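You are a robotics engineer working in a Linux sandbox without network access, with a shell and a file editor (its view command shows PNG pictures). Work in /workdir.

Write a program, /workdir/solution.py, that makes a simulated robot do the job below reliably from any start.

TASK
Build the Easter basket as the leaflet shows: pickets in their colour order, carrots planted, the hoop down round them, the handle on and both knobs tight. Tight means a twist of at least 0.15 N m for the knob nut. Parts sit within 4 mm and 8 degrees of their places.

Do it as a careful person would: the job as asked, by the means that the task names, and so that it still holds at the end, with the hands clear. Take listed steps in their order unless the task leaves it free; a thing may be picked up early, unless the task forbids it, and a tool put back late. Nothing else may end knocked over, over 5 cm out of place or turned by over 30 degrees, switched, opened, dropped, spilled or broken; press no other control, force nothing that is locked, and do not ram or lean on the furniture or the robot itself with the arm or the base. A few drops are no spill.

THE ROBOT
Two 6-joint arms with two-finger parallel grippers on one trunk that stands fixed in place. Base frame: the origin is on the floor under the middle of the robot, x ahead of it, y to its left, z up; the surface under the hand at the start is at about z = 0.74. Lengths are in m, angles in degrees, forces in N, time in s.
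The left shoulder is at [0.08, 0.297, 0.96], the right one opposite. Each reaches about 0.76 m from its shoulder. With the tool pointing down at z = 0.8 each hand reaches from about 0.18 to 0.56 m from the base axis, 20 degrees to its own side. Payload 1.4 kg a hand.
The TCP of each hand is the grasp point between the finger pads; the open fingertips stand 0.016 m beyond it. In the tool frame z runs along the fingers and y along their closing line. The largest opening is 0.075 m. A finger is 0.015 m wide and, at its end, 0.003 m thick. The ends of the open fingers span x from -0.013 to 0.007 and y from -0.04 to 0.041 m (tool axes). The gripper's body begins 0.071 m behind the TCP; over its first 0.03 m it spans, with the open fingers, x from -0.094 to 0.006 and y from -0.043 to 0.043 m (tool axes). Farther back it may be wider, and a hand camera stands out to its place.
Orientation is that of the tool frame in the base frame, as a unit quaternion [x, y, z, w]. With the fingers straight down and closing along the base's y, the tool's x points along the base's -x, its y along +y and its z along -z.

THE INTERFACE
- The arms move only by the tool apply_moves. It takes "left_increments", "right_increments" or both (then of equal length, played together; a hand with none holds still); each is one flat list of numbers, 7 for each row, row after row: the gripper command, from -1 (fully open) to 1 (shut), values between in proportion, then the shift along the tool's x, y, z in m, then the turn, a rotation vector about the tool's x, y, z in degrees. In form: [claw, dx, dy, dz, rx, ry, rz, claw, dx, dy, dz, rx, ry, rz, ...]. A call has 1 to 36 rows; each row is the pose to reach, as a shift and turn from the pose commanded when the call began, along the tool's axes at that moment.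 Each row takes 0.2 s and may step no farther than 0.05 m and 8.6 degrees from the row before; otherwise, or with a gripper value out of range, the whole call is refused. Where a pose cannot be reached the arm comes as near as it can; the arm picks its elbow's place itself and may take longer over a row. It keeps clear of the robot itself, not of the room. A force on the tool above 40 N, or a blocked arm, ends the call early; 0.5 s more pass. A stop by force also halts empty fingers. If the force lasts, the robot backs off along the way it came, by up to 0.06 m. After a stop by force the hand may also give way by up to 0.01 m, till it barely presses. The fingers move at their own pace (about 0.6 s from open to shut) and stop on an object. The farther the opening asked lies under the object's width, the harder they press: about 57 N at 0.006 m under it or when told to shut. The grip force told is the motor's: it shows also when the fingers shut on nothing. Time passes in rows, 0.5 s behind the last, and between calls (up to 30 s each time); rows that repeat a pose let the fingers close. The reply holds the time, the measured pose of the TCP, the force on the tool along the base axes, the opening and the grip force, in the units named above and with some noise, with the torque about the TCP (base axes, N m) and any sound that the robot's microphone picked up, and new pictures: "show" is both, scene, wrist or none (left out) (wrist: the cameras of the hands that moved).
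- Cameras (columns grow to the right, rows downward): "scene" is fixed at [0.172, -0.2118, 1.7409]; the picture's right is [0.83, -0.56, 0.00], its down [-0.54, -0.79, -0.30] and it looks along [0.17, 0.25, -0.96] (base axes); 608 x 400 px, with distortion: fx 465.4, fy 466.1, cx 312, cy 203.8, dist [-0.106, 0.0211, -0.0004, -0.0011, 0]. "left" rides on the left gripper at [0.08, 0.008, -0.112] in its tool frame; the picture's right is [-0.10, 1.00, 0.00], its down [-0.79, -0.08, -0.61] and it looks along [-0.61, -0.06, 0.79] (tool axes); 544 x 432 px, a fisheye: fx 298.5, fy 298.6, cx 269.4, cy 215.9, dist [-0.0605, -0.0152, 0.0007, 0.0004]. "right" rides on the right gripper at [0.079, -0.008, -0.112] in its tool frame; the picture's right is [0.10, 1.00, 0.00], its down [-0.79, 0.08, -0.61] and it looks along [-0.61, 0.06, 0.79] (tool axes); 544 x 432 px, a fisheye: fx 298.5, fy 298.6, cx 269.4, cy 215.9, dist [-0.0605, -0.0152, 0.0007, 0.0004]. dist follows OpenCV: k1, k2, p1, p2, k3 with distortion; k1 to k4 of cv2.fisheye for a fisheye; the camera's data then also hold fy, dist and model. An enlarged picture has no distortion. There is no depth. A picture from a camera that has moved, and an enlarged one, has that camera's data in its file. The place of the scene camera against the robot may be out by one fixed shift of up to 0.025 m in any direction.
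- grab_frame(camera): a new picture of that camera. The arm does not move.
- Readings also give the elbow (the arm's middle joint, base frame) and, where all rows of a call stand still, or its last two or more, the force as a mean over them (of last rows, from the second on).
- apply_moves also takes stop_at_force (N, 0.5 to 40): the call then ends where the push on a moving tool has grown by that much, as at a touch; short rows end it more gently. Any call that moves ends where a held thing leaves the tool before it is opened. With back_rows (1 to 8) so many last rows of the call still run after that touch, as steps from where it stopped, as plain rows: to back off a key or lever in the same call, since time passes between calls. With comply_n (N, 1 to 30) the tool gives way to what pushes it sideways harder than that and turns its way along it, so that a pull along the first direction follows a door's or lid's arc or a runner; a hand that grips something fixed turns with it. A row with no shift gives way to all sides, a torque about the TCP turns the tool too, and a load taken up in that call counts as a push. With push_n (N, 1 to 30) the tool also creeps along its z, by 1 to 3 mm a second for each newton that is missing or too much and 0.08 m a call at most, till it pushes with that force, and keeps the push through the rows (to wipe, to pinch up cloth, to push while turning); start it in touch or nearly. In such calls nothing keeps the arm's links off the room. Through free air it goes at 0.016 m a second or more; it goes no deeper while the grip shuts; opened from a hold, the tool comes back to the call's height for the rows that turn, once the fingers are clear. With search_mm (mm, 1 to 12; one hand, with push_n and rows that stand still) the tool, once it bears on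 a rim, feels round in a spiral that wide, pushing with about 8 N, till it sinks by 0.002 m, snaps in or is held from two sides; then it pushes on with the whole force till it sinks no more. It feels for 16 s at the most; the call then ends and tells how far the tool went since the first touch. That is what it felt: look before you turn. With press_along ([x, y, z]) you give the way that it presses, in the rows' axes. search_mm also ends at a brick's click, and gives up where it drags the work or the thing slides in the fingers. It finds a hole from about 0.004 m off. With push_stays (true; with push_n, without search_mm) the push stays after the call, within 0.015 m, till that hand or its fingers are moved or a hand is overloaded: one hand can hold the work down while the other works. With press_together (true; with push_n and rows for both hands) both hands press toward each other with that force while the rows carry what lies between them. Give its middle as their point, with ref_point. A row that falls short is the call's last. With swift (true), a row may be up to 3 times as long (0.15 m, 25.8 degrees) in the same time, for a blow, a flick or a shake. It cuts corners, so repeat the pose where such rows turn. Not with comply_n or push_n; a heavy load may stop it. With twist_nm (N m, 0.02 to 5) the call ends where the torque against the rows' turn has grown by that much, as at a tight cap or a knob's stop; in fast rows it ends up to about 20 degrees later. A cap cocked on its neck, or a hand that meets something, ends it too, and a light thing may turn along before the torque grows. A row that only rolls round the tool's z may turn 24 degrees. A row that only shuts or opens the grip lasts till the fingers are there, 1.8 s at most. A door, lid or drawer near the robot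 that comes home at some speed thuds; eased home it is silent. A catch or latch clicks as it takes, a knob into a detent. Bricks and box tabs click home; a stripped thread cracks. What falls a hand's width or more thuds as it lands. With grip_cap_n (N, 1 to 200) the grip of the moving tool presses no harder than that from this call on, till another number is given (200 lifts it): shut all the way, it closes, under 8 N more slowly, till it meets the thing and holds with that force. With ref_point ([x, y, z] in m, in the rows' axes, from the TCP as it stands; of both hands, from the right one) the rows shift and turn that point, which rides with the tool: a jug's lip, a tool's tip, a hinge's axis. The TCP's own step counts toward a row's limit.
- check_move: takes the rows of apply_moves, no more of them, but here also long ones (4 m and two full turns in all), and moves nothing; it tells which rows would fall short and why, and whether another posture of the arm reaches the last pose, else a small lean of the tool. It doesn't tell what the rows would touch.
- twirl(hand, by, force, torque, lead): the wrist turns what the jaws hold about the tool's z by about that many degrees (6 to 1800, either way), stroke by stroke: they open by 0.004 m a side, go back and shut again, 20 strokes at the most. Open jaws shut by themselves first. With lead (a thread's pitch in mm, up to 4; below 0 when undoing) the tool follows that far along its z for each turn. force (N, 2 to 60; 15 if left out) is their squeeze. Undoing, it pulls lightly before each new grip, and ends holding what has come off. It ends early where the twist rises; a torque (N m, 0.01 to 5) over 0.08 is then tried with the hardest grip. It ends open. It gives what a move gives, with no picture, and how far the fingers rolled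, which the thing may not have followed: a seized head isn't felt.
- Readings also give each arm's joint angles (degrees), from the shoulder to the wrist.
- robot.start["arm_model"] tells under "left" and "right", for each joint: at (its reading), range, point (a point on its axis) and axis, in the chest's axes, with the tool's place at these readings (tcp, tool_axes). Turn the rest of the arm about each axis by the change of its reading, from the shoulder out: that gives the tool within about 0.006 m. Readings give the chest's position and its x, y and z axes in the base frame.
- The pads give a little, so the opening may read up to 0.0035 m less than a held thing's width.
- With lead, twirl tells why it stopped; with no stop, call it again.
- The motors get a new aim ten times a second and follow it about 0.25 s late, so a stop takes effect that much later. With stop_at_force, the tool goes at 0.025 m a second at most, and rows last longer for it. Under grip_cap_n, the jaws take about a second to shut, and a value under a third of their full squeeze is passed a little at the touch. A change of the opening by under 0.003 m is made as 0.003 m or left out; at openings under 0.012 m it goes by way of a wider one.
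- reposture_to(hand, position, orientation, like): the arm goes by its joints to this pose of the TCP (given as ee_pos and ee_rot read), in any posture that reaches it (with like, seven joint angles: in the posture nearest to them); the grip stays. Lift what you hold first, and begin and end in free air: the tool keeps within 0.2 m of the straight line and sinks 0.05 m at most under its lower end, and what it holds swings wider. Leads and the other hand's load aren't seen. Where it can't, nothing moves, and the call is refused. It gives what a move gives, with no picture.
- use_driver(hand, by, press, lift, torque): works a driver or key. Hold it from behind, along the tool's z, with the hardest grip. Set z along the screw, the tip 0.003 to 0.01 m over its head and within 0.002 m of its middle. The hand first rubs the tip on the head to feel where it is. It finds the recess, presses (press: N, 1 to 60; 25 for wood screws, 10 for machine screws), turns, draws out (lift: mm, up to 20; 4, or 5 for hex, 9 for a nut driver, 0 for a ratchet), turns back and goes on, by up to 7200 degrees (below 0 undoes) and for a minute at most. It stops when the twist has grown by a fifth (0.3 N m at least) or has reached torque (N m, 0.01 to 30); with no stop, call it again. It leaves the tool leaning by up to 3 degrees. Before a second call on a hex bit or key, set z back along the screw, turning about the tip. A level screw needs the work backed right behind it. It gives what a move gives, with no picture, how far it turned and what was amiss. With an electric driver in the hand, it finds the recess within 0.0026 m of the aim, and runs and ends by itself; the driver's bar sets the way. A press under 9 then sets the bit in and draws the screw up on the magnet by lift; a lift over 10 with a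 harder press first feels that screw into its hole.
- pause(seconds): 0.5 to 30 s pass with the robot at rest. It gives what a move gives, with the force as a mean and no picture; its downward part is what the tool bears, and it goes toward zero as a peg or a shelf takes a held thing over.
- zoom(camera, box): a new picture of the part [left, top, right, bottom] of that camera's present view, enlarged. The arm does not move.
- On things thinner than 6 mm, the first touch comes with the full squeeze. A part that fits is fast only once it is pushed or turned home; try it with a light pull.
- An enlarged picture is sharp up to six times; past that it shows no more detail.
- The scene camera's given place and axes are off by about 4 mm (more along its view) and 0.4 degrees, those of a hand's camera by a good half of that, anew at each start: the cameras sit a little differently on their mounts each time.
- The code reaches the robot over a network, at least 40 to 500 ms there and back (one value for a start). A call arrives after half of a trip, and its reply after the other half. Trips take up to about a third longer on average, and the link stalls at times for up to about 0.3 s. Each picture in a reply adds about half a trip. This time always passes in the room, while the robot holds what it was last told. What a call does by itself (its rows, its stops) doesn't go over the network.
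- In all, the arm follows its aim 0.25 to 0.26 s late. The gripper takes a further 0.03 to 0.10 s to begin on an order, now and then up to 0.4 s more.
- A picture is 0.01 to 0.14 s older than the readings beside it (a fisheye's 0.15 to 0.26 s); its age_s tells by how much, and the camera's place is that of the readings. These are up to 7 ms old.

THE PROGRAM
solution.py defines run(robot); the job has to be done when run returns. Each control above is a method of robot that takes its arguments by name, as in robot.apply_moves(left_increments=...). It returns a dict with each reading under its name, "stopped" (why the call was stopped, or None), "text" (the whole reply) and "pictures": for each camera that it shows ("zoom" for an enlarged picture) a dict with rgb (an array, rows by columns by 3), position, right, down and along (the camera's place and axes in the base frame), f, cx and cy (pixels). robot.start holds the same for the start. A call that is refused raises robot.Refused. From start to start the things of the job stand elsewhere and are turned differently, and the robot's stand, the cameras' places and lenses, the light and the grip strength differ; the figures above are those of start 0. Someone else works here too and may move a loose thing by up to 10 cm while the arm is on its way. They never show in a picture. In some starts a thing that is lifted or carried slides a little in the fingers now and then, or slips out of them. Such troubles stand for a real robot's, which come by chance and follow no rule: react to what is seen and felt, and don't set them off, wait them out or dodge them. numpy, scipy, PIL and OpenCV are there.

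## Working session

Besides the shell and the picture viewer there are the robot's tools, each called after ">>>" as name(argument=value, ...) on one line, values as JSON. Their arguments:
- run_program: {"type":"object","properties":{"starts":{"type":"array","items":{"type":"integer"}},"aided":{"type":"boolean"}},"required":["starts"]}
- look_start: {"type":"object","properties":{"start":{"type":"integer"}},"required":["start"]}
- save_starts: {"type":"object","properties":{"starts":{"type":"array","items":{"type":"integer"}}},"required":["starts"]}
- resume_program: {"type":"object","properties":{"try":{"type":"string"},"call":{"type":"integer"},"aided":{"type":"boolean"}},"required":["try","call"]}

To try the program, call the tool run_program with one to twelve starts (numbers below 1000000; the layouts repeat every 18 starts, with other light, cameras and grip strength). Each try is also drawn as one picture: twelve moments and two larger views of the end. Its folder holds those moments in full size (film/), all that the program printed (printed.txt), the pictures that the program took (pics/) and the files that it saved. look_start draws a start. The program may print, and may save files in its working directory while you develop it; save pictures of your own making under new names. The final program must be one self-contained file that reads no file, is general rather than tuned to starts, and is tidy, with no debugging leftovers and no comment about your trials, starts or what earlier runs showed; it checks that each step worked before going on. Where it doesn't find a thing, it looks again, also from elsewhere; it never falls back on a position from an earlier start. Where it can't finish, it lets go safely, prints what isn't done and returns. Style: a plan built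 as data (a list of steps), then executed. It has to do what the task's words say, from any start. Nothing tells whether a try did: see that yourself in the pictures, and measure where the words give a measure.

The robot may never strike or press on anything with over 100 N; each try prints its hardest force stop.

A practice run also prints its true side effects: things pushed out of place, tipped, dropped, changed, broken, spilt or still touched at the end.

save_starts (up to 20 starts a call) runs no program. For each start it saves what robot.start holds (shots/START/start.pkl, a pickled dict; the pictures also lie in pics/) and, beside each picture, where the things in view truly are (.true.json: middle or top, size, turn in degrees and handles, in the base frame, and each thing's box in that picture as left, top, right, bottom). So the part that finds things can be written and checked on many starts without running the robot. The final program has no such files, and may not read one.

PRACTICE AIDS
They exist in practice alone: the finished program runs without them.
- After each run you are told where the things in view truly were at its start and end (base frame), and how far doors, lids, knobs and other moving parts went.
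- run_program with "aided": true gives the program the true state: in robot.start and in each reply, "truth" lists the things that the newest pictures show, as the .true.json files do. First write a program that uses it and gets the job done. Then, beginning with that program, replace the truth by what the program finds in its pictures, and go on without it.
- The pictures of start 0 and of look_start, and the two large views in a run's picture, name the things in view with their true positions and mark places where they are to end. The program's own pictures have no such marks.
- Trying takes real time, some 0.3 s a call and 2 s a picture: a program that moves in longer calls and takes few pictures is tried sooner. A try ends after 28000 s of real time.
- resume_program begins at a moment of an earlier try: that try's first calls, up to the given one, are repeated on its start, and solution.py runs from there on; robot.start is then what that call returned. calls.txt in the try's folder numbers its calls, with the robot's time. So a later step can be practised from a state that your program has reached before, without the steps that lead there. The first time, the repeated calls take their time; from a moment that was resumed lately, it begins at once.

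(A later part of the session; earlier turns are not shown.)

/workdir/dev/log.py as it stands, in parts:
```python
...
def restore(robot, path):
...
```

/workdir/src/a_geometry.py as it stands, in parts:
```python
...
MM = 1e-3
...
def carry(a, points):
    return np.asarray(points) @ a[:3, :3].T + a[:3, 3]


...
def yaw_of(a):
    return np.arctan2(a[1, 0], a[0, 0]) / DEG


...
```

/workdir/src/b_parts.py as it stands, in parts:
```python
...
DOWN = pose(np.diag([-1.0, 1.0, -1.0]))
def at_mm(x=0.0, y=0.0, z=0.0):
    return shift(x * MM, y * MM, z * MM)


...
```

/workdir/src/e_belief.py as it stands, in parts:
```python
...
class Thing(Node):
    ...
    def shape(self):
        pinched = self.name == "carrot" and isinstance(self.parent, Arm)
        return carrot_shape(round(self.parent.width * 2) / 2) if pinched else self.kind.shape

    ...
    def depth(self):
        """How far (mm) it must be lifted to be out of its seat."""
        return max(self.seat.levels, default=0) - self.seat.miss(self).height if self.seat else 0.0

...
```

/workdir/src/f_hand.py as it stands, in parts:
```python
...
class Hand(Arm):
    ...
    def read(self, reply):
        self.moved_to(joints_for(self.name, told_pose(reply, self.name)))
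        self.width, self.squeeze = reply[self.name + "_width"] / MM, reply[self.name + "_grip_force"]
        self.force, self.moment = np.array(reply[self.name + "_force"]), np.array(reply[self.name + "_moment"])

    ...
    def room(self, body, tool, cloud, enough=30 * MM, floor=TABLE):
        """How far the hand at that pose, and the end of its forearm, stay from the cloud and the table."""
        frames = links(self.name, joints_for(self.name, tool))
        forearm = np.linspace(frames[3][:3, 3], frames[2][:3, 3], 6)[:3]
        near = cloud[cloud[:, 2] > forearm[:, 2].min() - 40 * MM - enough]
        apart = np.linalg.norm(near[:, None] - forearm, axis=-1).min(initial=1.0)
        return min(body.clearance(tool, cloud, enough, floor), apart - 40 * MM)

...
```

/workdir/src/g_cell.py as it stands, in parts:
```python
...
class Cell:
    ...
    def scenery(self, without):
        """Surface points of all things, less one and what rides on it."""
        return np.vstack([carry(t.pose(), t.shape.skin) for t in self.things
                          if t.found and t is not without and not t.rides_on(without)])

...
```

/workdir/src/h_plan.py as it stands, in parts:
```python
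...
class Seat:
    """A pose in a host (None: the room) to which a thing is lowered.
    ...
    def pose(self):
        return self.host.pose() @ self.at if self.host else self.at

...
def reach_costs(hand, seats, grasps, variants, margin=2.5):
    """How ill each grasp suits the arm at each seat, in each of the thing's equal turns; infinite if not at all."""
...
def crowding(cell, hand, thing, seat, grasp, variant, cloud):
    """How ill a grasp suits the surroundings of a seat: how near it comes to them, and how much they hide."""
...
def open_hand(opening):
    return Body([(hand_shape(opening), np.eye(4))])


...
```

```bash
cd /workdir && cat dev/log.py dev/rec.py; cat tr.sh lg.sh
```

```text
def status(hand, tag, target=None):
    r = hand.cell.robot.last
    e = '' if target is None else 'err %s' % np.r_[(hand.pose()[:3, 3] - target[:3, 3]) / MM, gap(target, hand.pose())[3:] / DEG].round(1)
    print('[%d] t%.0f' % (hand.cell.robot.n, r['clock']), hand.name[0], tag, e, 'F', hand.force, 'M', hand.moment, 'w %.1f' % hand.width, hand.squeeze)
def _wrap(cls, name, before=None, after=None):
    old = getattr(cls, name)
    def new(self, *a, **k):
        if before: before(self, *a, **k)
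        out = old(self, *a, **k)
        if after: after(self, *a, **k)
        return out
    setattr(cls, name, new)
def _gd(g):
    R = g.at[:3, :3] @ DOWN[:3, :3].T
    return 'tilt %.0f%s' % (lean_of(R), ' rough' * g.rough)
_wrap(Hand, 'glide', after=lambda h, t, *a, **k: status(h, 'glide z%.1f' % (t[2, 3] / MM - 740), t))
_wrap(Hand, 'travel', after=lambda h, t, *a, **k: status(h, 'travel %s' % t[:3, 3].round(3), t))
_wrap(Hand, 'grip', after=lambda h, o, **k: status(h, 'grip %.0f' % o))
_wrap(Handler, 'take', before=lambda s, h, t, g, v: print('== TAKE', h.name, t.name, _gd(g), t.pose()[:3, 3].round(3)))
_wrap(Handler, 'lower', before=lambda s, h, t, seat, v: print('== LOWER', h.name, t.name, seat.host and seat.host.name, seat.pose()[:3, 3].round(3)),
      after=lambda s, h, t, seat, v: print('   miss', np.round(seat.miss(t), 1)))
_wrap(Hand, 'sweep', after=lambda h, t, *a, **k: status(h, 'sweep %d' % len(t), t[-1]))
_wrap(Handler, 'stroke', after=lambda s, h, t, d: print('   stroke', d, 'h %.1f' % t.seat.miss(t).height, 'base', (s.base.pose()[:2, 3] / MM).round(1), '%.1f' % yaw_of(s.base.pose())))
_wrap(Handler, 'approach', before=lambda s, h, t, g, v, **k: t.seat and t.seat.spin and print('== TIGHTEN', h.name, _gd(g)))
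_na = Seat.next_aim
def _next_aim(s, blocked):
    a = _na(s, blocked)
    if blocked: print('   BLOCKED', len(blocked), blocked[-1].round(1), 'aim', a.round(1))
    return a
Seat.next_aim = _next_aim
_wrap(Builder, 'inspect', before=lambda s, **k: print('== INSPECT'), after=lambda s, **k: print('   worst', np.abs([g.miss(t) for g, t in s.fitted.items()]).max(0).round(1), 'carrots', [round(g.miss(t).lean, 1) for g, t in s.fitted.items() if t in s.carrots], np.round([s.overhang(p) for p in s.pickets], 1) if len(s.fitted) == 11 else ''))
_wrap(Handler, 'straighten', before=lambda s, t: print('== NUDGE', t.name, '%.1f' % (-t.seat.miss(t).lean if t in s.carrots else s.overhang(t))), after=lambda s, t: print('   now %.1f' % s.overhang(t)))
_wrap(Hand, 'sidestep', before=lambda h: print('== SIDESTEP'))
_cw = Finder.call_witness
def _call_witness(s, *a):
    h = _cw(s, *a)
    if not h: print('== NO WITNESS')
    return h
Finder.call_witness = _call_witness
_wrap(Finder, 'locate', before=lambda s, t: print('== LOCATE', t.name, t.middle().round(3)), after=lambda s, t: print('   found at', t.middle().round(3), 'lean %.0f' % lean_of(t.pose())))
class _P(pickle.Pickler):
    def persistent_id(s, o):
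        if isinstance(o, Rec): return 'Rec!'
        if isinstance(o, type) and globals().get(o.__name__) is o and o.__module__ == Cell.__module__: return o.__name__
class _Any:
    def __new__(c, *a): return object.__new__(c)
class _U(pickle.Unpickler):
    def persistent_load(s, n): return None if n == 'Rec!' else _Any if n == 'Step' else globals()[n]
def checkpoint(job):
    os.makedirs('cp', exist_ok=True)
    with open('cp/%d.pkl' % job.cell.robot.n, 'wb') as f: _P(f).dump((job, job.cell.robot.n))
    print('CHECKPOINT', job.cell.robot.n, 'fitted', len(job.fitted), 'real %.0f' % (time.time() - job.cell.robot.t0))
def restore(robot, path):
    job, n = _U(open(path, 'rb')).load(); job.cell.robot = Rec(robot); job.cell.robot.n = n
    fresh = kinds()
    for name, kind in job.cell.kinds.items(): kind.__dict__.update(fresh[name].__dict__)
    for t in job.cell.things: t.__dict__.pop('shape', None)
    job.plan = PLAN; job.troubles = 0
    for t in job.cell.things: t.__dict__.setdefault('false_alarms', 0)
    for step, seats in zip(PLAN, job.seats):
        for (_, at), seat in zip(step.parts, seats):
            dz = at[2] * MM - seat.at[2, 3]; seat.at[2, 3] += dz
            seat.__init__(seat.host, seat.at, kind=seat.kind, **step.seat)
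            if abs(dz) > 1e-6 and seat in job.fitted: job.settle(job.fitted[seat], seat)
    for seat in job.rack_slots + job.rack_holes: seat.__init__(seat.host, seat.at, seat.levels)
    for h in job.hands:
        h.load = h.burden()
        if h.grasp is not None and h.held(): h.grasp = min(h.held().kind.grasps, key=lambda g: abs(g.at - h.grasp.at).sum())
    return job
class Enough(Exception): pass
LIMIT = 99
def _adv(job, k):
    checkpoint(job)
    if len(job.fitted) >= LIMIT: raise Enough
_wrap(Builder, 'advance', before=_adv, after=lambda j, k: print('FITTED', *[(t.name, np.round(g.miss(t), 1)) for g, t in list(j.fitted.items())[-1:]]))
def drive(job, go):
    try: go()
    except Enough: pass
    except Exception: builtins.print(traceback.format_exc()[-700:])
    r = job.cell.robot
    builtins.print('fitted', len(job.fitted), 'calls', r.n, 'real %.0f busy %.0f' % (time.time() - r.t0, r.busy))


# ---- dev harness
import pickle, time, traceback, os, json, glob
np.set_printoptions(precision=3, suppress=True, linewidth=170)
U6 = np.r_[[MM] * 3, [DEG] * 3]
import builtins
_LOG = open('log.txt', 'w')
def print(*a, **k): builtins.print(*a, file=_LOG, flush=True)
class Rec:
    def __init__(s, robot):
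        s.r, s.start, s.Refused, s.n, s.t0, s.busy = robot, robot.start, robot.Refused, 0, time.time(), 0
        s.f = open('rec.pkl', 'wb'); pickle.dump(('start', {}, robot.start), s.f); s.truth = robot.start.get('truth'); s.last = robot.start
    def __getattr__(s, m):
        if m.startswith('__'): raise AttributeError(m)
        def call(**kw):
            t = time.time(); s.n += 1
            r = getattr(s.r, m)(**kw); s.busy += time.time() - t
            pickle.dump((m, kw, r), s.f); s.f.flush()
            if r.get('truth'): s.truth = r['truth']
            if 'clock' in r and 'left_ee_pos' in r: s.last = r
            odd = [l for l in r['text'].split('\n') if l and not l.startswith(('clock', 'left', 'right', 'chest', 'every row'))]
            if r.get('stopped') or (odd and m not in ('zoom', 'grab_frame')): print('   [%d] %s' % (s.n, m), r.get('stopped'), ' | '.join(odd)[:400])
            return r
        return call
    def __reduce__(s): return (int, (0,))
def dump_fit(cell, view, node, shape, fit, before):
    name = getattr(node, 'name', '?')
    g = gap(before, fit.place) / U6
    print('   [%d] see %s %s share %.2f/%.2f n %d moved %s' % (cell.robot.n, view.camera[0], name, fit.share, fit.fair, fit.count, g.round(1)))
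    if hasattr(fit, 'outline'):
        if not hasattr(view, 'im'): view.im = cv2.resize(np.clip(view.rgb * 1.25, 0, 255).astype(np.uint8), None, fx=1.5, fy=1.5, interpolation=cv2.INTER_CUBIC)
        for p, l in zip(fit.outline.pixel, fit.like.max(1)):
            cv2.circle(view.im, tuple((((p + .5) * 1.5 - .5) * 16).round().astype(int).tolist()), 12, (0, 255, 0) if l > .4 else (255, 0, 0), -1, cv2.LINE_AA, 4)
        os.makedirs('ov', exist_ok=True); cv2.imwrite('ov/%03d.jpg' % cell.robot.n, view.im[..., ::-1])
_fit = Cell.fit
def _logged_fit(self, view, node, shape, *a, **k):
    before = self.belief.expect(self.cameras[view.camera], node)[0]
    fit = _fit(self, view, node, shape, *a, **k)
    if fit.count >= 15 and (node not in self.hands.values() or fit.share < .7): dump_fit(self, view, node, shape, fit, before)
    return fit
Cell.fit = _logged_fit
def true_things(s):
    T = {}
    for f in glob.glob(f'/workdir/shots/{s % 18}/pics/*.true.json'):
        for t in json.load(open(f))['things']: T[t['name'], tuple(t['centre'])] = t
    return list(T.values())
def start_no(): return int(os.getcwd().split('start')[-1])
def compare(cell, s):
    T = true_things(s); out = []
    for t in cell.things:
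        c = [np.array(u['centre']) for u in T if u['name'].endswith(t.name)]
        if c: out.append((t.name, round(min(np.linalg.norm(t.middle() - u) for u in c) / MM, 1) if t.found else None))
    return out
#!/bin/sh
# tr.sh NNN... : the outline of runs
for d in /workdir/runs/$1_start${2:-*}; do echo "$(basename $d): $(python3 - $d <<'PY'
import sys,re
out=[];n=0
for l in open(sys.argv[1]+'/log.txt'):
    m=re.search(r'\[(\d+)\]',l[:12]); n=int(m[1]) if m else n
    if l.startswith('== TAKE'): w=l.split(); out.append(w[2][0]+':'+w[3][:4]+('*' if 'rough' in l else ''))
    elif 'BLOCKED' in l:
        k=l.split()[1]
        if k!='1': out.pop()
        out.append('b'+k)
    elif l.startswith('== LOWER') and ' base [' not in l: out.append('>stop')
    elif l.startswith('== TIGHTEN'): out.append('T'+l.split()[2][0])
    elif l.startswith('== NUDGE'): out.append('N%.0f'%float(l.split()[-1]))
    elif l.startswith('== NO WIT'): out.append('nw')
    elif l.startswith('== SIDEST'): out.append('SIDE')
    elif l.startswith('== LOCATE'): out.append('LOC')
    elif l.startswith('Trying'): out.append('!!%d(%s)'%(n,l[14:80].strip()))
    elif l.startswith('FITTED'): out.append('+')
print(' '.join(out).replace(' +','+'), '| calls', n)
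PY
)"; done
#!/bin/sh
# lg.sh RUN START FROM TO [see]: the log between these calls
awk -v a=$3 -v b=$4 '{ if (match(substr($0,1,10), /\[[0-9]+\]/)) n=substr($0,RSTART+1,RLENGTH-2)+0; if (n>=a && n<=b) print }' /workdir/runs/$1_start$2/log.txt | if [ -z "$5" ]; then grep -v " see "; else grep -v "rack share"; fi | sed 's/  */ /g; s/ M \[[^]]*\]//; s/\[ /[/g; s/ \]/]/g' | cut -c1-140
```

```bash
cd /workdir && cat > dev/q10.py <<'EOF'
exec(open('/workdir/dev/q2.py').read().split('def why')[0])
def gd(g):
    R_=g.at[:3,:3]@DOWN[:3,:3].T
    e=np.round(Rotation.from_matrix(R_).as_euler('XYZ',degrees=True)).astype(int)
    return 'r%d t%d'%(e[0],-e[1])
job=restore(R,'/workdir/runs/%s.pkl'%sys.argv[1]); job.tables={}
th=[t for t in job.cell.things if t.name=='handle'][0]
G=th.kind.grasps; V=th.kind.variants
def why(seat,tag):
    for h in job.hands:
        c=reach_costs(h,[seat],G,V)[0]; cl=job.cell.scenery(th); out=[]
        for g in range(len(G)):
            vs=[v for v in range(len(V)) if np.isfinite(c[g,v])]
            if vs:
                cs=[c[g,v]+crowding(job.cell,h,th,seat,G[g],V[v],cl) for v in vs]
                out.append('%s:%.1f/%.1f'%(gd(G[g]),min(c[g,vs]),min(cs)))
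        P('  ',tag,h.name,' | '.join(out))
why(Seat(None,th.pose(),[th.depth()]),'from')
why(job.seats[5][0],'to')
P([(t.name,t.pose()[:2,3].round(3).tolist(),round(yaw_of(t.pose()))) for t in job.cell.things if t.parent is None])
EOF
python3 dev/q10.py 049_start1021/cp/327; python3 dev/q10.py 049_start1021/cp/458; ./tr.sh 049 1021; ./tr.sh 03* | grep -E "start(13|31|67|121):" | cut -c1-600
```

```text
   from left r-20 t0:2.5/inf | r-20 t10:3.0/inf | r-20 t20:3.5/inf | r-20 t30:4.0/inf | r-20 t40:4.5/inf | r0 t0:0.0/inf | r0 t5:0.3/inf | r0 t10:0.5/inf | r0 t15:0.8/inf | r0 t20:1.0/inf | r0 t25:1.3/inf | r0 t30:1.5/inf | r0 t35:1.8/inf | r0 t40:2.0/inf | r0 t45:2.3/inf | r20 t0:2.5/inf | r20 t10:3.0/inf | r20 t20:3.5/inf | r20 t30:4.0/inf | r20 t40:4.5/inf | r-40 t0:5.1/inf | r-50 t0:5.9/inf | r-40 t15:5.0/inf | r-50 t15:5.0/inf | r-60 t15:5.1/inf | r-40 t30:5.0/inf | r-50 t30:5.0/inf | r-60 t30:5.0/inf | r-40 t45:5.0/inf | r-50 t45:5.0/inf | r-60 t45:5.1/inf | r40 t-15:5.2/inf | r50 t-15:5.8/inf | r40 t0:5.0/inf | r50 t0:5.0/inf | r60 t0:5.0/inf | r40 t15:5.0/inf | r50 t15:5.0/inf | r60 t15:5.0/inf | r40 t30:5.0/inf | r50 t30:5.0/inf | r60 t30:5.0/inf | r40 t45:5.1/inf | r50 t45:5.1/inf | r60 t45:5.4/inf
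   from right r-20 t0:2.5/inf | r-20 t10:3.0/inf | r-20 t20:3.6/inf | r-20 t30:4.4/inf | r-20 t40:7.7/inf | r0 t0:0.0/inf | r0 t5:0.3/inf | r0 t10:0.5/inf | r0 t15:0.8/inf | r0 t20:1.0/inf | r0 t25:1.3/inf | r0 t30:1.5/inf | r0 t35:1.8/inf | r0 t40:2.1/inf | r0 t45:2.5/inf | r20 t0:2.5/inf | r20 t10:3.0/inf | r20 t20:3.5/inf | r20 t30:4.0/inf | r20 t40:4.5/inf | r-40 t-15:5.0/inf | r-50 t-15:5.0/inf | r-60 t-15:5.0/inf | r-40 t0:5.0/inf | r-50 t0:5.0/inf | r-60 t0:5.0/inf | r-40 t15:5.1/inf | r-50 t15:5.1/inf | r-60 t15:5.1/inf | r-40 t30:7.5/inf | r-50 t30:8.5/inf | r40 t0:5.3/inf | r40 t15:5.0/inf | r50 t15:5.3/inf | r40 t30:5.0/inf | r50 t30:5.0/inf | r60 t30:5.5/inf | r40 t45:5.0/inf | r50 t45:5.0/inf | r60 t45:5.1/inf
   to left r-20 t0:2.5/2.5 | r-20 t10:3.1/3.1 | r-20 t20:3.8/4.2 | r-20 t30:5.5/6.5 | r0 t0:0.3/0.3 | r0 t5:0.6/0.6 | r0 t10:0.8/0.8 | r0 t15:1.0/1.1 | r0 t20:1.3/1.8 | r0 t25:1.5/2.3 | r0 t30:1.8/3.0 | r0 t35:2.1/3.9 | r0 t40:2.5/4.4 | r0 t45:3.0/5.2 | r20 t0:2.5/2.5 | r20 t10:3.0/3.1 | r20 t20:3.5/4.0 | r20 t30:4.0/5.3 | r20 t40:4.6/6.4 | r-40 t-15:5.0/5.0 | r-50 t-15:5.0/5.0 | r-60 t-15:5.0/5.0 | r-40 t0:5.0/5.0 | r-50 t0:5.0/5.0 | r-60 t0:5.1/5.2 | r-40 t15:5.2/5.4 | r-50 t15:5.1/5.5 | r-60 t15:5.1/5.6 | r-40 t30:7.3/8.3 | r-50 t30:7.1/8.2 | r-60 t30:6.2/7.3 | r40 t-15:5.0/5.0 | r50 t-15:5.0/5.0 | r60 t-15:5.0/5.0 | r40 t0:5.0/5.0 | r50 t0:5.0/5.0 | r60 t0:5.0/5.0 | r40 t15:5.0/5.0 | r50 t15:5.0/5.0 | r60 t15:5.1/5.1 | r40 t30:5.0/5.9 | r50 t30:5.0/5.7 | r60 t30:5.1/5.7 | r40 t45:5.3/7.8 | r50 t45:5.3/7.1 | r60 t45:5.2/6.7
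   to right r-20 t40:4.6/6.4 | r0 t45:2.8/5.0 | r-90 t0:4.2/4.2 | r-90 t15:3.6/3.6 | r-60 t15:5.5/5.5 | r-90 t30:4.1/4.4 | r-40 t30:5.1/5.9 | r-50 t30:5.0/5.7 | r-60 t30:5.0/5.6 | r-90 t45:4.8/6.0 | r-40 t45:5.0/7.5 | r-50 t45:5.0/6.8 | r-60 t45:5.0/6.5 | r90 t-15:3.6/3.7 | r90 t0:3.8/4.2
[('trunk', [0.0, 0.0], 0), ('backdrop', [0.573, 0.0], 0), ('base', [0.46, 0.14], -105), ('picket rack', [0.392, 0.315], 10), ('carrot rack', [0.243, 0.28], 78), ('hoop', [0.291, -0.026], 81), ('handle', [0.179, -0.051], -83), ('knob nut', [0.365, 0.148], 0), ('knob nut', [0.407, -0.171], -1)]
   from left 
   from right 
   to left r-20 t0:2.7/2.7 | r-20 t10:3.0/3.2 | r-20 t20:3.5/3.9 | r-20 t30:4.0/4.9 | r-20 t40:4.5/6.1 | r0 t0:0.1/0.1 | r0 t5:0.3/0.3 | r0 t10:0.5/0.5 | r0 t15:0.8/0.9 | r0 t20:1.0/1.5 | r0 t25:1.3/2.1 | r0 t30:1.5/2.7 | r0 t35:1.8/3.5 | r0 t40:2.0/4.0 | r0 t45:2.3/4.4 | r20 t0:2.7/2.7 | r20 t10:3.0/3.2 | r20 t20:3.5/4.0 | r20 t30:4.0/5.3 | r20 t40:4.5/6.3 | r-40 t0:5.5/5.5 | r-50 t0:7.3/7.3 | r-40 t15:5.0/5.2 | r-50 t15:5.0/5.4 | r-60 t15:5.1/5.6 | r-40 t30:5.0/6.1 | r-50 t30:5.0/6.1 | r-60 t30:5.0/6.1 | r-40 t45:5.0/6.3 | r-50 t45:5.0/6.3 | r-60 t45:5.1/6.2 | r40 t0:5.7/5.7 | r40 t15:5.0/5.2 | r50 t15:5.0/5.1 | r60 t15:5.2/5.2 | r40 t30:5.0/5.9 | r50 t30:5.0/5.8 | r60 t30:5.0/5.8 | r40 t45:5.0/7.5 | r50 t45:5.0/6.9 | r60 t45:5.1/8.9
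   to right r-20 t0:2.5/2.5 | r-20 t10:3.0/3.2 | r-20 t20:3.5/4.0 | r-20 t30:4.0/5.3 | r-20 t40:4.5/6.4 | r0 t0:0.7/0.7 | r0 t5:1.2/1.2 | r0 t10:1.2/1.2 | r0 t15:1.3/1.4 | r0 t20:1.5/2.0 | r0 t25:1.7/2.5 | r0 t30:1.9/3.1 | r0 t35:2.2/4.0 | r0 t40:2.5/4.5 | r0 t45:2.9/5.1 | r20 t0:2.6/2.6 | r20 t10:3.2/3.3 | r20 t20:4.2/4.6 | r-40 t-15:5.0/5.0 | r-50 t-15:5.0/5.0 | r-60 t-15:5.0/5.0 | r-40 t0:5.0/5.0 | r-50 t0:5.0/5.0 | r-60 t0:5.0/5.0 | r-40 t15:5.0/5.2 | r-50 t15:5.0/5.1 | r-60 t15:5.0/5.1 | r-40 t30:5.0/5.9 | r-50 t30:5.0/5.9 | r-60 t30:5.1/5.8 | r-40 t45:5.1/7.6 | r-50 t45:5.1/6.9 | r-60 t45:5.1/6.6 | r40 t-15:5.0/5.0 | r50 t-15:5.0/5.0 | r60 t-15:5.0/5.0 | r40 t0:5.1/5.1 | r50 t0:5.1/5.1 | r60 t0:5.1/5.2 | r40 t15:5.3/5.7 | r50 t15:5.3/5.6 | r60 t15:5.2/5.7
[('trunk', [0.0, 0.0], 0), ('backdrop', [0.573, 0.0], 0), ('base', [0.305, 0.051], 134), ('picket rack', [0.398, 0.318], 8), ('carrot rack', [0.246, 0.279], 78), ('handle', [0.2, -0.052], -91), ('knob nut', [0.368, 0.147], 0), ('knob nut', [0.409, -0.172], -1)]
049_start1021: l:base >stop l:pink b2+ l:yell+ l:blue+ l:lila+ l:carr+ l:carr+ r:carr b9+ l:lila+ l:blue b1+ l:yell+ l:pink+ N5 N4 N6 N5 l:hoop b1+ l:base >stop l:hand* !!451(the fingers missed the handle.) l:hand* !!453(the handle is not where it was.) LOC !!458(no way to bring the handle.) !!458(no way to bring the handle.) !!458(no way to bring the handle.) | calls 458
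```

```bash
cd /workdir && cat src/f_hand.py src/d_arm.py
```

```text
# ---------------------------------------------------------------- moving

class Trouble(Exception):
    """A step did not go as meant; it may be tried again."""


class Stopped(Trouble):
    """The robot ended a move early."""


class Cornered(Stopped):
    """The arm has come up against the robot's own body."""


def told_pose(reply, hand):
    return pose(Rotation.from_quat(reply[hand + "_ee_rot"]).as_matrix(), reply[hand + "_ee_pos"])


class Hand(Arm):
    """An arm with its gripper, led so that the friction of its joints is made up for."""

    FRICTION = np.array([0.25, 0.33, 0.48, 0.55, 0.49, 0.39])
    FRICTION_PER_LOAD = np.array([0, 0.06, 0, 0, 0, 0])
    STIFFNESS = np.array([80, 80, 80, 10, 10, 10]) * DEG

    def __init__(self, cell, name, reply):
        super().__init__(cell.belief, name, joints_for(name, told_pose(reply, name)))
        self.cell, self.aim, self.opening = cell, told_pose(reply, name), 75.0
        self.lead = np.array([-self.FRICTION, self.FRICTION]) + (0, -0.05, -0.15, 0, 0, 0)
        self.side = 1 if name == "left" else -1
        self.grasp, self.failures = None, 0
        self.read(reply)

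    def read(self, reply):
        self.moved_to(joints_for(self.name, told_pose(reply, self.name)))
        self.width, self.squeeze = reply[self.name + "_width"] / MM, reply[self.name + "_grip_force"]
        self.force, self.moment = np.array(reply[self.name + "_force"]), np.array(reply[self.name + "_moment"])

    def held(self):
        return next((t for t in self.cell.things if t.parent is self), None)

    def holds(self, grasp):
        return grasp.holding[0] < self.width < grasp.holding[1] and self.squeeze > 4

    def body(self, opening=None):
        parts = [(hand_shape(round(self.width if opening is None else opening)), np.eye(4))]
        return Body(parts + [(t.shape, inverse(self.pose()) @ t.pose()) for t in self.cell.riders(self)])

    def skin(self):
        """Points on the hand and round the forearm."""
        elbow, wrist = (frame[:3, 3] for frame in links(self.name, self.q)[2:4])
        forearm = np.linspace(elbow, wrist, 8)[:, None] + block((-1, 1), (-1, 1), (-1, 1)) * 25 * MM
        return np.vstack([carry(self.pose(), hand_shape(round(self.width)).skin), *forearm])

    def slack(self, tools):
        """Degrees left to the nearest joint limit at these true poses."""
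        offset, footing = self.error.reshape(-1, 6)[[0, 4]] * self.spread[[0, 4]]
        return slack_of(joints_for(self.name, shift(*-footing[:3]) @ tools) - offset)

    def room(self, body, tool, cloud, enough=30 * MM, floor=TABLE):
        """How far the hand at that pose, and the end of its forearm, stay from the cloud and the table."""
        frames = links(self.name, joints_for(self.name, tool))
        forearm = np.linspace(frames[3][:3, 3], frames[2][:3, 3], 6)[:3]
        near = cloud[cloud[:, 2] > forearm[:, 2].min() - 40 * MM - enough]
        apart = np.linalg.norm(near[:, None] - forearm, axis=-1).min(initial=1.0)
        return min(body.clearance(tool, cloud, enough, floor), apart - 40 * MM)

    def burden(self):
        """Where in tool axes the weight of what is held acts, and that weight."""
        solids = [(solid.weight, carry(inverse(self.pose()) @ t.pose(), solid.middle))
                  for t in self.cell.riders(self) for solid in t.shape.solids]
        total = sum(weight for weight, _ in solids)
        return sum((weight / total * at for weight, at in solids), np.zeros(3)), total

    def aims(self, path, press):
        """The commands that bring the joints through these readings, and the way each joint goes last."""
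        self.load = middle, weight = self.burden()
        rest, way, aims = self.q.copy(), np.zeros(6), []
        for q, down in zip(path, np.broadcast_to(press, len(path))):
            moves = abs(q - rest) > 0.025
            way, rest = np.where(moves, np.sign(q - rest), way), np.where(moves, q, rest)
            load = np.r_[0, 0, weight - down, np.cross(tool_at(self.name, q)[:3, :3] @ middle, (0, 0, weight))]
            strain = levers(self.name, q) @ load / self.STIFFNESS
            friction = (self.lead[1] - self.lead[0]) / 2 + self.FRICTION_PER_LOAD * abs(self.weight_on_joints(q))
            aims.append(tool_at(self.name, rest + strain + self.lead.mean(0) + way * friction))
        return aims, way

    def send(self, aims, opening=None, **options):
        """Command these poses, one row each."""
        todo, self.opening = list(aims), self.opening if opening is None else opening
        longest = np.array([0.048, 8.3 * DEG]) * (3 if options.get("swift") else 1)
        while todo:
            rows, last = [], np.zeros(6)
            while todo and len(rows) < 36 * 7 and np.linalg.norm(last[3:]) < 179 * DEG - longest[1]:
                step = gap(self.aim, todo[0])
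                size = max(*np.linalg.norm((step - last).reshape(2, 3), axis=1) / longest, 1)
                last = last + (step - last) / size
                todo = todo if size > 1 else todo[1:]
                rows += [1 - self.opening / 37.5, *last[:3], *last[3:] / DEG]
            reply = self.cell.call("apply_moves", **{self.name + "_increments": [float(v) for v in rows]}, **options)
            self.aim = nudged(self.aim, last)
            behind = np.linalg.norm(gap(self.aim, tool_at(self.name, self.q)).reshape(2, 3), axis=1)
            if reply["stopped"] or "short" in reply["text"] or (behind > (70 * MM, 15 * DEG)).any():
                self.aim = tool_at(self.name, self.q)
                if "commanded pose is now" not in reply["text"]:
                    self.begin_anew()
                reason = Cornered if "robot's body" in reply["text"] else Stopped
                raise reason(f"the {self.name} arm stopped: {reply['stopped'] or 'it fell short'}")

    def begin_anew(self):
        """Make the present pose the commanded one."""
        turned = Rotation.from_matrix(self.aim[:3, :3]).as_quat()
        self.cell.call("reposture_to", hand=self.name, position=self.aim[:3, 3].tolist(), orientation=turned.tolist())

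    def sidestep(self):
        """Get a little away from the robot's own body, to the side that has the most room."""
        body, cloud = self.body(), self.cell.cloud(self)
        steps = [shift(*unit(np.array(way)) * 10 * MM) for way in itertools.product((0, 1), (-1, 0, 1), (0, 1)) if any(way)]
        for step in sorted(steps, key=lambda step: -self.room(body, step @ self.pose(), cloud)):
            with contextlib.suppress(Cornered):
                return self.send([step @ self.aim])

    def follow(self, path, opening=None, free=False, press=0.0, **options):
        """Go through these joint readings, pressing down with a force; in free air, learn from what is missing at the end."""
        if slack_of(np.array(path)).min() < min(-2, slack_of(self.q) - 0.5):
            raise Trouble("out of reach")
        (aims, way), moved = self.aims(path, press), abs(path[-1] - self.q) > 0.5
        try:
            self.send(aims, opening, **options)
        except Cornered:
            self.sidestep()
            raise
        if abs(path[-1] - self.q).max() > 8:
            self.ease()
            raise Stopped(f"the {self.name} arm is held back")
        if free:
            self.lead += np.clip(path[-1] - self.q, -0.4, 0.4) * moved * np.where([way < 0, way > 0], 0.3, 0.1)

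    def line(self, target, stride):
        """Joint readings along a straight line to a true pose, that far apart."""
        start = self.pose()
        step = gap(start, target)
        n = int(max(np.linalg.norm(step[:3]), np.linalg.norm(step[3:]) * 0.15) / stride) + 1
        play = np.clip(self.play + (self.reading_for(target, self.play) - self.q) / 0.15, -1, 1)
        return [self.reading_for(blend(start, target, k / n), play) for k in range(1, n + 1)]

    def sweep(self, tools, **options):
        """Go through these true poses, one to a row."""
        path, play = [self.q], self.play
        for tool in tools:
            play = np.clip(play + (self.reading_for(tool, play) - path[-1]) / 0.15, -1, 1)
            path.append(self.reading_for(tool, play))
        self.follow(path[1:], **options)

    def glide(self, target, stride=6 * MM, free=False, **options):
        self.follow(self.line(target, stride), free=free, **options)

    def grip(self, opening, **options):
        self.send([self.aim], opening, **options)

    def ease(self):
        """Stop pressing on whatever is touched."""
        self.follow([self.q])

    def raised(self, tool, height):
        """That much higher, with the fingers swung outward or inward as far as the reach asks."""
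        out = unit((tool[:3, 3] - SHOULDER_AT[self.name]) * (1, 1, 0))
        tools = np.array([pose(turn(np.cross(out, (0, 0, a * DEG))) @ tool[:3, :3], tool[:3, 3] + (0, 0, height))
                          for a in sorted(range(-30, 70, 2), key=abs)])
        slack = self.slack(tools)
        return tools[np.argmax(slack >= min(3, slack.max()))]

    def detours(self, target):
        """Lists of poses by which the hand might get to the target, the plainest first."""
        start, rng = self.pose(), np.random.default_rng(0)
        ends = sorted((start[2, 3], target[2, 3]))
        yield [target]
        for top in (ends[0] + 0.03, ends[0] + 0.06, *(ends[1] + np.array([0.02, 0.04, 0.07, 0.1, 0.13, 0.16, 0.2]))):
            up, down = ([self.raised(end, h) for h in np.linspace(0, top - end[2, 3], int((top - end[2, 3]) / 0.03) + 2)[1:]]
                        if top > end[2, 3] else [] for end in (start, target))
            yield up + down[::-1] + [target]
        for _ in range(150):
            up, down = ([self.raised(shift(*aside * part) @ end, rise * part) for part in (0.3, 1)]
                        for end, aside, rise in zip((start, target), rng.normal(size=(2, 2)) * 0.04, rng.uniform(0.03, 0.2, 2)))
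            yield up + down[::-1] + [target]

    def level_ways(self, target):
        """The detours that keep the held thing upright, in steps so short that it stays so between them."""
        for vias in self.detours(target):
            if all(lean_of(via @ self.held().at) < 2.5 for via in vias):
                yield [blend(a, b, k / 12) for a, b in zip([self.pose()] + vias, vias) for k in range(1, 13)]

    def route(self, target, opening=None):
        """Joint readings, one to a row, of a way to the target that keeps clear of everything; slow for the laden base."""
        body, cloud, laden = self.body(max(self.width, opening or 0)), self.cell.cloud(self), len(self.cell.riders(self)) > 1
        ends = [(end[:3, 3], self.room(body, end, cloud)) for end in (self.pose(), target)]
        swing = max(0.12, np.linalg.norm(body.corners[body.corners[:, 2] > -0.05], axis=1).max())

        def rows(widening, vias):
            path, here = [], self.q
            for via in vias:
                there, part = self.reading_for(via), 0.0
                if slack_of(there) < -1.5:
                    return None
                sweep = np.linalg.norm(gap(tool_at(self.name, here), tool_at(self.name, there)).reshape(2, 3), axis=1) @ (1, swing)
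                while part < 1:
                    tool = self.truly(here + (there - here) * part, self.play)
                    room = self.room(body, tool, cloud, 50 * MM)
                    if room < min(14 * MM, *(min(0.7 * c, c) - MM + widening * np.linalg.norm(tool[:3, 3] - p) for p, c in ends)):
                        return None
                    stride = 5 * MM if laden else max(0.8 * room, 6 * MM)
                    part = min(1, part + min(stride / (sweep + 1e-6), 7 / (abs(there - here).max() + 1e-6)))
                    path.append(here + (there - here) * part)
                here = there
            return path

        ways = (rows(widening, vias) for widening in (0.15, 0.07, 0.02) for vias in self.detours(target))
        if laden:
            ways = itertools.chain((rows(0.07, vias) for vias in self.level_ways(target)), ways)
        path = next(filter(None, ways), None)
        if path is None:
            raise Trouble("no free way")
        return path

    def travel(self, target, opening=None):
        if opening and opening < self.width - 20:
            self.grip(opening)
        path = self.route(target, opening)
        self.follow(path + path[-1:], opening, free=True)

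    def park(self):
        rest = shift(0.25, 0.45 * self.side, 1.0) @ grasp_frame(30 * self.side)
        if np.linalg.norm(gap(self.pose(), rest)[:3]) > 0.05:
            self.travel(rest)


# ---------------------------------------------------------------- the arms' geometry

SHOULDER_AT = {"left": np.array([0.06, 0.3, 0.96]), "right": np.array([0.06, -0.3, 0.96])}
UPPER_ARM, FOREARM, FOREARM_BEND = 0.264, np.hypot(0.245, 0.06), np.arctan2(0.245, 0.06) / DEG
WRIST_LINK, HAND_LENGTH, CRANK = 0.074, 0.1663, 0.044
JOINT_LOW = np.array([-140, -88, -180, -88, -88, -118])
JOINT_HIGH = np.array([140, 118, 175, 88, 88, 118])


def links(hand, q):
    """The frames of the six joints and of the tool, at joint angles q (degrees)."""
    steps = (pose(None, SHOULDER_AT[hand]) @ about("z", q[0]), shift(0.02) @ about("y", q[1]),
             shift(z=UPPER_ARM) @ about("y", q[2] - 90), shift(0.245, 0, 0.06) @ about("y", q[3] - 90),
             shift(z=-WRIST_LINK) @ about("x", q[4]), about("z", q[5]), shift(-CRANK, 0, -HAND_LENGTH) @ DOWN)
    return list(itertools.accumulate(steps, np.matmul))


def tool_at(hand, q):
    return links(hand, q)[-1]


def levers(hand, q):
    """The torque that each joint bears for a force and a moment at the TCP."""
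    *frames, tool = links(hand, q)
    axes = np.array([frame[:3, k] for frame, k in zip(frames, (2, 1, 1, 1, 0, 2))])
    return np.c_[np.cross(axes, tool[:3, 3] - np.array(frames)[:, :3, 3]), axes]


def joints_for(hand, tools):
    """Joint angles for one tool pose or a stack of them; too far a pose gives an overstretched elbow."""
    x, y, z, p = (tools[..., :3, k] for k in range(4))
    wrist = p - HAND_LENGTH * z - CRANK * x - SHOULDER_AT[hand]
    swing = np.arctan2(wrist[..., 1], wrist[..., 0])
    out = np.stack([np.cos(swing), np.sin(swing), 0 * swing], -1)
    side = np.stack([-np.sin(swing), np.cos(swing), 0 * swing], -1)
    pitch = np.arctan2(-(z * out).sum(-1), -z[..., 2])
    r = np.hypot(wrist[..., 0], wrist[..., 1]) - 0.02 + WRIST_LINK * np.sin(pitch)
    h = wrist[..., 2] + WRIST_LINK * np.cos(pitch)
    cosine = (r * r + h * h - UPPER_ARM ** 2 - FOREARM ** 2) / (2 * UPPER_ARM * FOREARM)
    bend = np.arccos(np.clip(cosine, -1, 1))
    shoulder = np.arctan2(r, h) - np.arctan2(FOREARM * np.sin(bend), UPPER_ARM + FOREARM * np.cos(bend))
    elbow = bend + (90 - FOREARM_BEND) * DEG
    q = [swing, shoulder, elbow - np.maximum(cosine - 1, 0), pitch + np.pi - shoulder - elbow,
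         np.arcsin(np.clip((z * side).sum(-1), -1, 1)), np.arctan2(-(x * side).sum(-1), (y * side).sum(-1))]
    return np.stack(q, -1) / DEG


def slack_of(q):
    """Degrees left to the nearest joint limit; toward the stretched elbow, 2 mm of reach count as a degree."""
    bend = (q[..., 2] - 90 + FOREARM_BEND) * DEG
    stretch = np.where(bend > 0, 1 - np.cos(bend), bend) * UPPER_ARM * FOREARM / (UPPER_ARM + FOREARM)
    return np.minimum(np.minimum(q - JOINT_LOW, JOINT_HIGH - q).min(-1), stretch / (2 * MM) - 0.6)
```

```bash
cd /workdir && cat > dev/q10.py <<'EOF'
exec(open('/workdir/dev/q2.py').read().split('def why')[0])
def gd(g):
    R_=g.at[:3,:3]@DOWN[:3,:3].T
    e=np.round(Rotation.from_matrix(R_).as_euler('XYZ',degrees=True)).astype(int)
    return 'r%d t%d'%(e[0],-e[1])
job=restore(R,'/workdir/runs/%s.pkl'%sys.argv[1]); job.tables={}
th=[t for t in job.cell.things if t.name=='handle'][0]
G=th.kind.grasps; V=th.kind.variants
seat=Seat(None,th.pose(),[th.depth()])
trunk=[t for t in job.cell.things if t.name=='trunk'][0]
tc=carry(trunk.pose(),trunk.shape.skin)
P(trunk.pose()[:3,3], [ (h.name,(h.error.reshape(-1, 6)[[0, 4]] * h.spread[[0, 4]]).round(3).tolist()) for h in job.hands])
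for h in job.hands[:1]:
    c=reach_costs(h,[seat],G,V)[0]; cl=job.cell.scenery(th)
    for g in range(len(G)):
        for v in range(2):
            if np.isfinite(c[g,v]) and gd(G[g]).endswith(('t0','t30')):
                tool=seat.pose()@V[v]@G[g].at
                r=[h.room(open_hand(round(G[g].open)),t,C,30*MM,floor=-1)/MM for C in (tc,cl) for t in (tool,tool@at_mm(z=-G[g].approach/2),tool@at_mm(z=-G[g].approach),at_mm(z=16)@tool)]
                P(gd(G[g]),v,'dir',tool[:3,2].round(2),np.round(r,1))
EOF
python3 dev/q10.py 049_start1021/cp/413
```

```text
[0. 0. 0.] [('left', [[0.106, -0.083, -0.19, 5.398, -0.15, -1.228], [0.012, -0.004, -0.005, -0.006, -0.009, 0.0]]), ('right', [[0.347, 0.653, -0.375, 0.576, -1.541, 1.112], [-0.007, -0.003, 0.002, -0.003, -0.011, 0.0]])]
r-20 t0 0 dir [-0.34 -0.04 -0.94] [-6.6 -0.4  2.3 -6.5 -6.6 -0.4  2.3 -6.5]
r-20 t30 0 dir [-0.24 -0.53 -0.81] [-9.3 -6.6 -3.1 -9.5 -9.3 -6.6 -3.1 -9.5]
r0 t0 0 dir [-0. -0. -1.] [-10.4  -9.7  -3.2 -11.2 -10.4  -9.7  -3.2 -11.2]
r0 t30 0 dir [ 0.06 -0.5  -0.87] [-13.9 -14.1 -10.9 -14.9 -13.9 -14.1 -10.9 -14.9]
r20 t0 0 dir [ 0.34  0.04 -0.94] [-12.1 -14.8  -9.8 -14.4 -12.1 -14.8  -9.8 -14.4]
r20 t30 0 dir [ 0.35 -0.46 -0.81] [-14.7 -14.7 -13.3 -15.  -14.7 -14.7 -13.3 -15. ]
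r-40 t0 0 dir [-0.64 -0.08 -0.76] [ 0.8  5.4 11.  -1.9  0.8  5.4 11.  -1.9]
r-50 t0 0 dir [-0.76 -0.09 -0.64] [ 0.8  9.1 13.8 -0.7  0.8  9.1 13.8 -0.7]
r-40 t30 0 dir [-0.5  -0.56 -0.66] [ 0.8  2.2  9.2 -2.   0.8  2.2  9.2 -2. ]
r-50 t30 0 dir [-0.6  -0.57 -0.55] [ 0.7  5.5 12.2 -0.4  0.7  5.5 12.2 -0.4]
r-60 t30 0 dir [-0.69 -0.58 -0.43] [ 0.1  8.6 14.9  0.1  0.1  8.6 14.9  0.1]
r40 t0 0 dir [ 0.64  0.07 -0.77] [-17.  -21.2 -29.5 -14.9 -17.  -21.2 -29.5 -14.9]
r50 t0 0 dir [ 0.76  0.09 -0.64] [-24.3 -32.9 -36.8 -24.5 -24.3 -32.9 -36.8 -24.5]
r60 t0 0 dir [ 0.86  0.1  -0.5 ] [-25.3 -27.  -30.8 -26.5 -25.3 -27.  -30.8 -26.5]
r40 t30 0 dir [ 0.61 -0.43 -0.66] [-23.4 -30.2 -33.6 -26.8 -23.4 -30.2 -33.6 -26.8]
r50 t30 0 dir [ 0.72 -0.42 -0.56] [-39.  -32.5 -31.4 -35.3 -39.  -32.5 -31.4 -35.3]
r60 t30 0 dir [ 0.8  -0.41 -0.43] [-32.9 -34.2 -33.8 -33.3 -32.9 -34.2 -33.8 -33.3]
```

```bash
cd /workdir && cat src/e_belief.py
```

```text
# ---------------------------------------------------------------- what is believed

def doubt(millimetres, degrees):
    """The covariance of a nudge, from its spreads along and about the three axes."""
    return np.diag(np.r_[np.broadcast_to(millimetres, 3) * MM, np.broadcast_to(degrees, 3) * DEG] ** 2)


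def seen_from(a):
    """Turns a nudge of a frame into the nudge of the frame that rides on it at a."""
    back, (x, y, z) = a[:3, :3].T, a[:3, 3]
    return np.block([[back, back @ np.array([[0, z, -y], [-z, 0, x], [y, -x, 0]])], [np.zeros((3, 3)), back]])


def doubt_at(a, millimetres, degrees):
    """The same doubt of a frame, for the frame that rides on it at a."""
    return seen_from(a) @ doubt(millimetres, degrees) @ seen_from(a).T


class Belief:
    """One Kalman filter over the errors of the arms, the cameras and all things."""

    def __init__(self):
        self.cover, self.members = np.zeros((0, 0)), []

    def enrol(self, member, cover):
        start = len(self.cover)
        self.cover = block_diag(self.cover, cover)
        self.members.append(member)
        return slice(start, len(self.cover))

    def relation(self, a, b):
        """The pose of b in a (None: the room), and how it hangs on the errors."""
        if a is None:
            return b.pose(), b.slope()
        place = inverse(a.pose()) @ b.pose()
        return place, b.slope() - seen_from(place) @ a.slope()

    def expect(self, a, b):
        place, slope = self.relation(a, b)
        return place, slope @ self.cover @ slope.T

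    def learn(self, a, b, place, information, pull=np.zeros(6)):
        """Take in that b is at `place` in a."""
        total = np.zeros(len(self.cover))
        for _ in range(3):
            now, slope = self.relation(a, b)
            shared = self.cover @ slope.T
            gain = shared @ np.linalg.inv(information @ slope @ shared + np.eye(6))
            step = gain @ (information @ (gap(now, place) + slope @ total) + pull) - total
            total += step
            for member in self.members:
                member.correct(step[member.block])
        self.cover = self.cover - gain @ information @ shared.T
        self.cover = (self.cover + self.cover.T) / 2


class Node:
    """A frame that is believed to be at `at` in its parent."""

    def __init__(self, belief, at, cover, parent=None):
        self.belief, self.at, self.parent = belief, at, parent
        self.block = belief.enrol(self, cover)

    def pose(self):
        return self.parent.pose() @ self.at if self.parent else self.at

    def slope(self):
        slope = seen_from(self.at) @ self.parent.slope() if self.parent else np.zeros((6, len(self.belief.cover)))
        slope[:, self.block] += np.eye(6)
        return slope

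    def correct(self, step):
        self.at = nudged(self.at, step)

    def loosen(self, cover):
        self.belief.cover[self.block, self.block] += cover

    def put(self, parent, at, cover):
        self.parent, self.at = parent, at
        self.belief.cover[self.block] = self.belief.cover[:, self.block] = 0
        self.loosen(cover)

    def pass_to(self, parent):
        """Ride on another parent from now on, without moving."""
        at, slope = self.belief.relation(parent, self)
        change = np.eye(len(self.belief.cover))
        change[self.block] = slope
        self.belief.cover = change @ self.belief.cover @ change.T
        self.parent, self.at = parent, at

    def rides_on(self, other):
        return self.parent is not None and (self.parent is other or self.parent.rides_on(other))


class Thing(Node):
    def __init__(self, belief, kind):
        super().__init__(belief, np.eye(4), np.zeros((6, 6)))
        self.kind, self.name = kind, kind.name
        self.found, self.seat, self.false_alarms = False, None, 0

    @property
    def shape(self):
        pinched = self.name == "carrot" and isinstance(self.parent, Arm)
        return carrot_shape(round(self.parent.width * 2) / 2) if pinched else self.kind.shape

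    def put(self, parent, at, cover):
        super().put(parent, at, cover)
        self.seat = None

    def loosen(self, cover):
        free = np.r_[np.ones(5), not self.kind.round]
        super().loosen(cover * free * free[:, None])

    def turn_round(self):
        """Swap the names of its two equal ends."""
        signs = np.array([-1, -1, 1, -1, -1, 1])
        self.belief.cover[self.block] *= signs[:, None]
        self.belief.cover[:, self.block] *= signs
        self.at = self.at @ about("z", 180)

    def middle(self):
        return carry(self.pose(), self.shape.middle)

    def corners(self):
        return carry(self.pose(), self.shape.corners)

    def depth(self):
        """How far (mm) it must be lifted to be out of its seat."""
        return max(self.seat.levels, default=0) - self.seat.miss(self).height if self.seat else 0.0

    def upright(self, height):
        """The pose of its seat, shifted aside as far as it leans at that height."""
        return shift(*carry(self.pose(), (0, 0, height)) - carry(self.seat.pose(), (0, 0, height))) @ self.seat.pose()

    def unrest(self):
        """How it may have moved unnoticed: in the fingers, in its seat, or on the table."""
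        if isinstance(self.parent, Arm):
            return doubt_at(self.at, (4, 0.5, 4), (2, 7, 1.5))
        if self.parent:
            return doubt((0.3, 0.3, 0.5), (5, 5, 1) if self.name == "carrot" else (3, 3, 1))
        return doubt_at(pose(self.at[:3, :3]), (6, 6, 0), (0, 0, 5))


class Arm:
    """Where the tool truly is, given the motors' readings: a model whose errors the pictures teach."""

    SPREADS = {"offset": np.array([1.5, 1.2, 1.5, 2.5, 2.5, 1.5]), "scale": np.full(6, 0.012),
               "sag": np.array([0, 0.1, 0.3, 0.5, 0.2, 0]), "backlash": np.full(6, 0.04),
               "footing": np.r_[np.array([6, 4, 3]) * MM, np.array([0.35, 0.35, 0]) * DEG],
               "lean": np.array([0.5, 1.2, 0.3, 0.4, 1.0, 0.2]) * DEG,
               "hand": np.r_[np.full(3, 0.5 * MM), np.array([0.2, 0.2, 0.8]) * DEG],
               "slack": np.r_[np.full(3, 0.45 * MM), np.full(3, 0.13 * DEG)]}
    BACKLASH = np.array([0.16, 0.08, 0.04, 0.03, 0.07, 0.04])
    MIDDLE = np.array([0, 30, 75, 60, 0, 0])
    WEIGHTS = ((1, (0, 0, 0.13), 14), (2, (0.12, 0, 0.05), 10), (3, (0, 0, -0.05), 4.5), (4, (0, 0, 0), 4), (5, (0, 0, -0.07), 7))

    def __init__(self, belief, name, q):
        self.belief, self.name, self.parent = belief, name, None
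        self.q, self.play, self.load = q, np.zeros(6), (np.zeros(3), 0.0)
        self.spread = np.array(list(self.SPREADS.values()))
        self.error = np.zeros(self.spread.size)
        self.block = belief.enrol(self, np.eye(self.spread.size))
        self._pose = self._slope = None

    def weight_on_joints(self, q):
        frames, torque = links(self.name, q), np.zeros(6)
        for link, point, weight in (*self.WEIGHTS, (6, *self.load)):
            place = carry(frames[link], point)
            for j in range(1, min(link, 4) + 1):
                lever, axis = place - frames[j][:3, 3], frames[j][:3, 0 if j == 4 else 1]
                torque[j] += weight * (lever[0] * axis[1] - lever[1] * axis[0])
        return torque

    def truly(self, q, play, error=None, load=None):
        error = self.error if error is None else error
        load = self.weight_on_joints(q) if load is None else load
        offset, scale, sag, backlash, footing, lean, hand, slack = error.reshape(-1, 6) * self.spread
        frames = links(self.name, q + offset + scale * (q - self.MIDDLE) + sag * load - (self.BACKLASH + backlash) * play)
        tool = frames[-1]
        tool[:3, :3] = turn(frames[0][:3, :3] @ lean[:3] + lean[3:]) @ tool[:3, :3]
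        foot = shift(*SHOULDER_AT[self.name])
        return nudged(nudged(foot, footing) @ inverse(foot) @ tool, hand + slack)

    def reading_for(self, target, play=np.zeros(6)):
        """The joint readings at which the tool is truly at the target."""
        told = target
        for _ in range(4):
            q = joints_for(self.name, told)
            told = tool_at(self.name, q) @ inverse(self.truly(q, play)) @ target
        return joints_for(self.name, told)

    def pose(self):
        if self._pose is None:
            self._pose = self.truly(self.q, self.play)
        return self._pose

    def slope(self):
        if self._slope is None:
            load = self.weight_on_joints(self.q)
            self._slope = np.array([gap(self.pose(), self.truly(self.q, self.play, self.error + step, load)) / 1e-3
                                    for step in np.eye(len(self.error)) * 1e-3]).T
        slope = np.zeros((6, len(self.belief.cover)))
        slope[:, self.block] = self._slope
        return slope

    def correct(self, step):
        self.error, self._pose = self.error + step, None

    def rides_on(self, other):
        return False

    def moved_to(self, q):
        change = q - self.q
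        kept = np.exp(-np.linalg.norm(change) / 12 - min(np.linalg.norm(change), 0.5) / 10)
        slack = slice(self.block.stop - 6, self.block.stop)
        self.belief.cover[slack] *= kept
        self.belief.cover[:, slack] *= kept
        self.belief.cover[slack, slack] += np.eye(6) * (1 - kept ** 2)
        self.error[-6:] *= kept
        self.q, self.play = q, np.clip(self.play + change / 0.15, -1, 1)
        self._pose = self._slope = None
```

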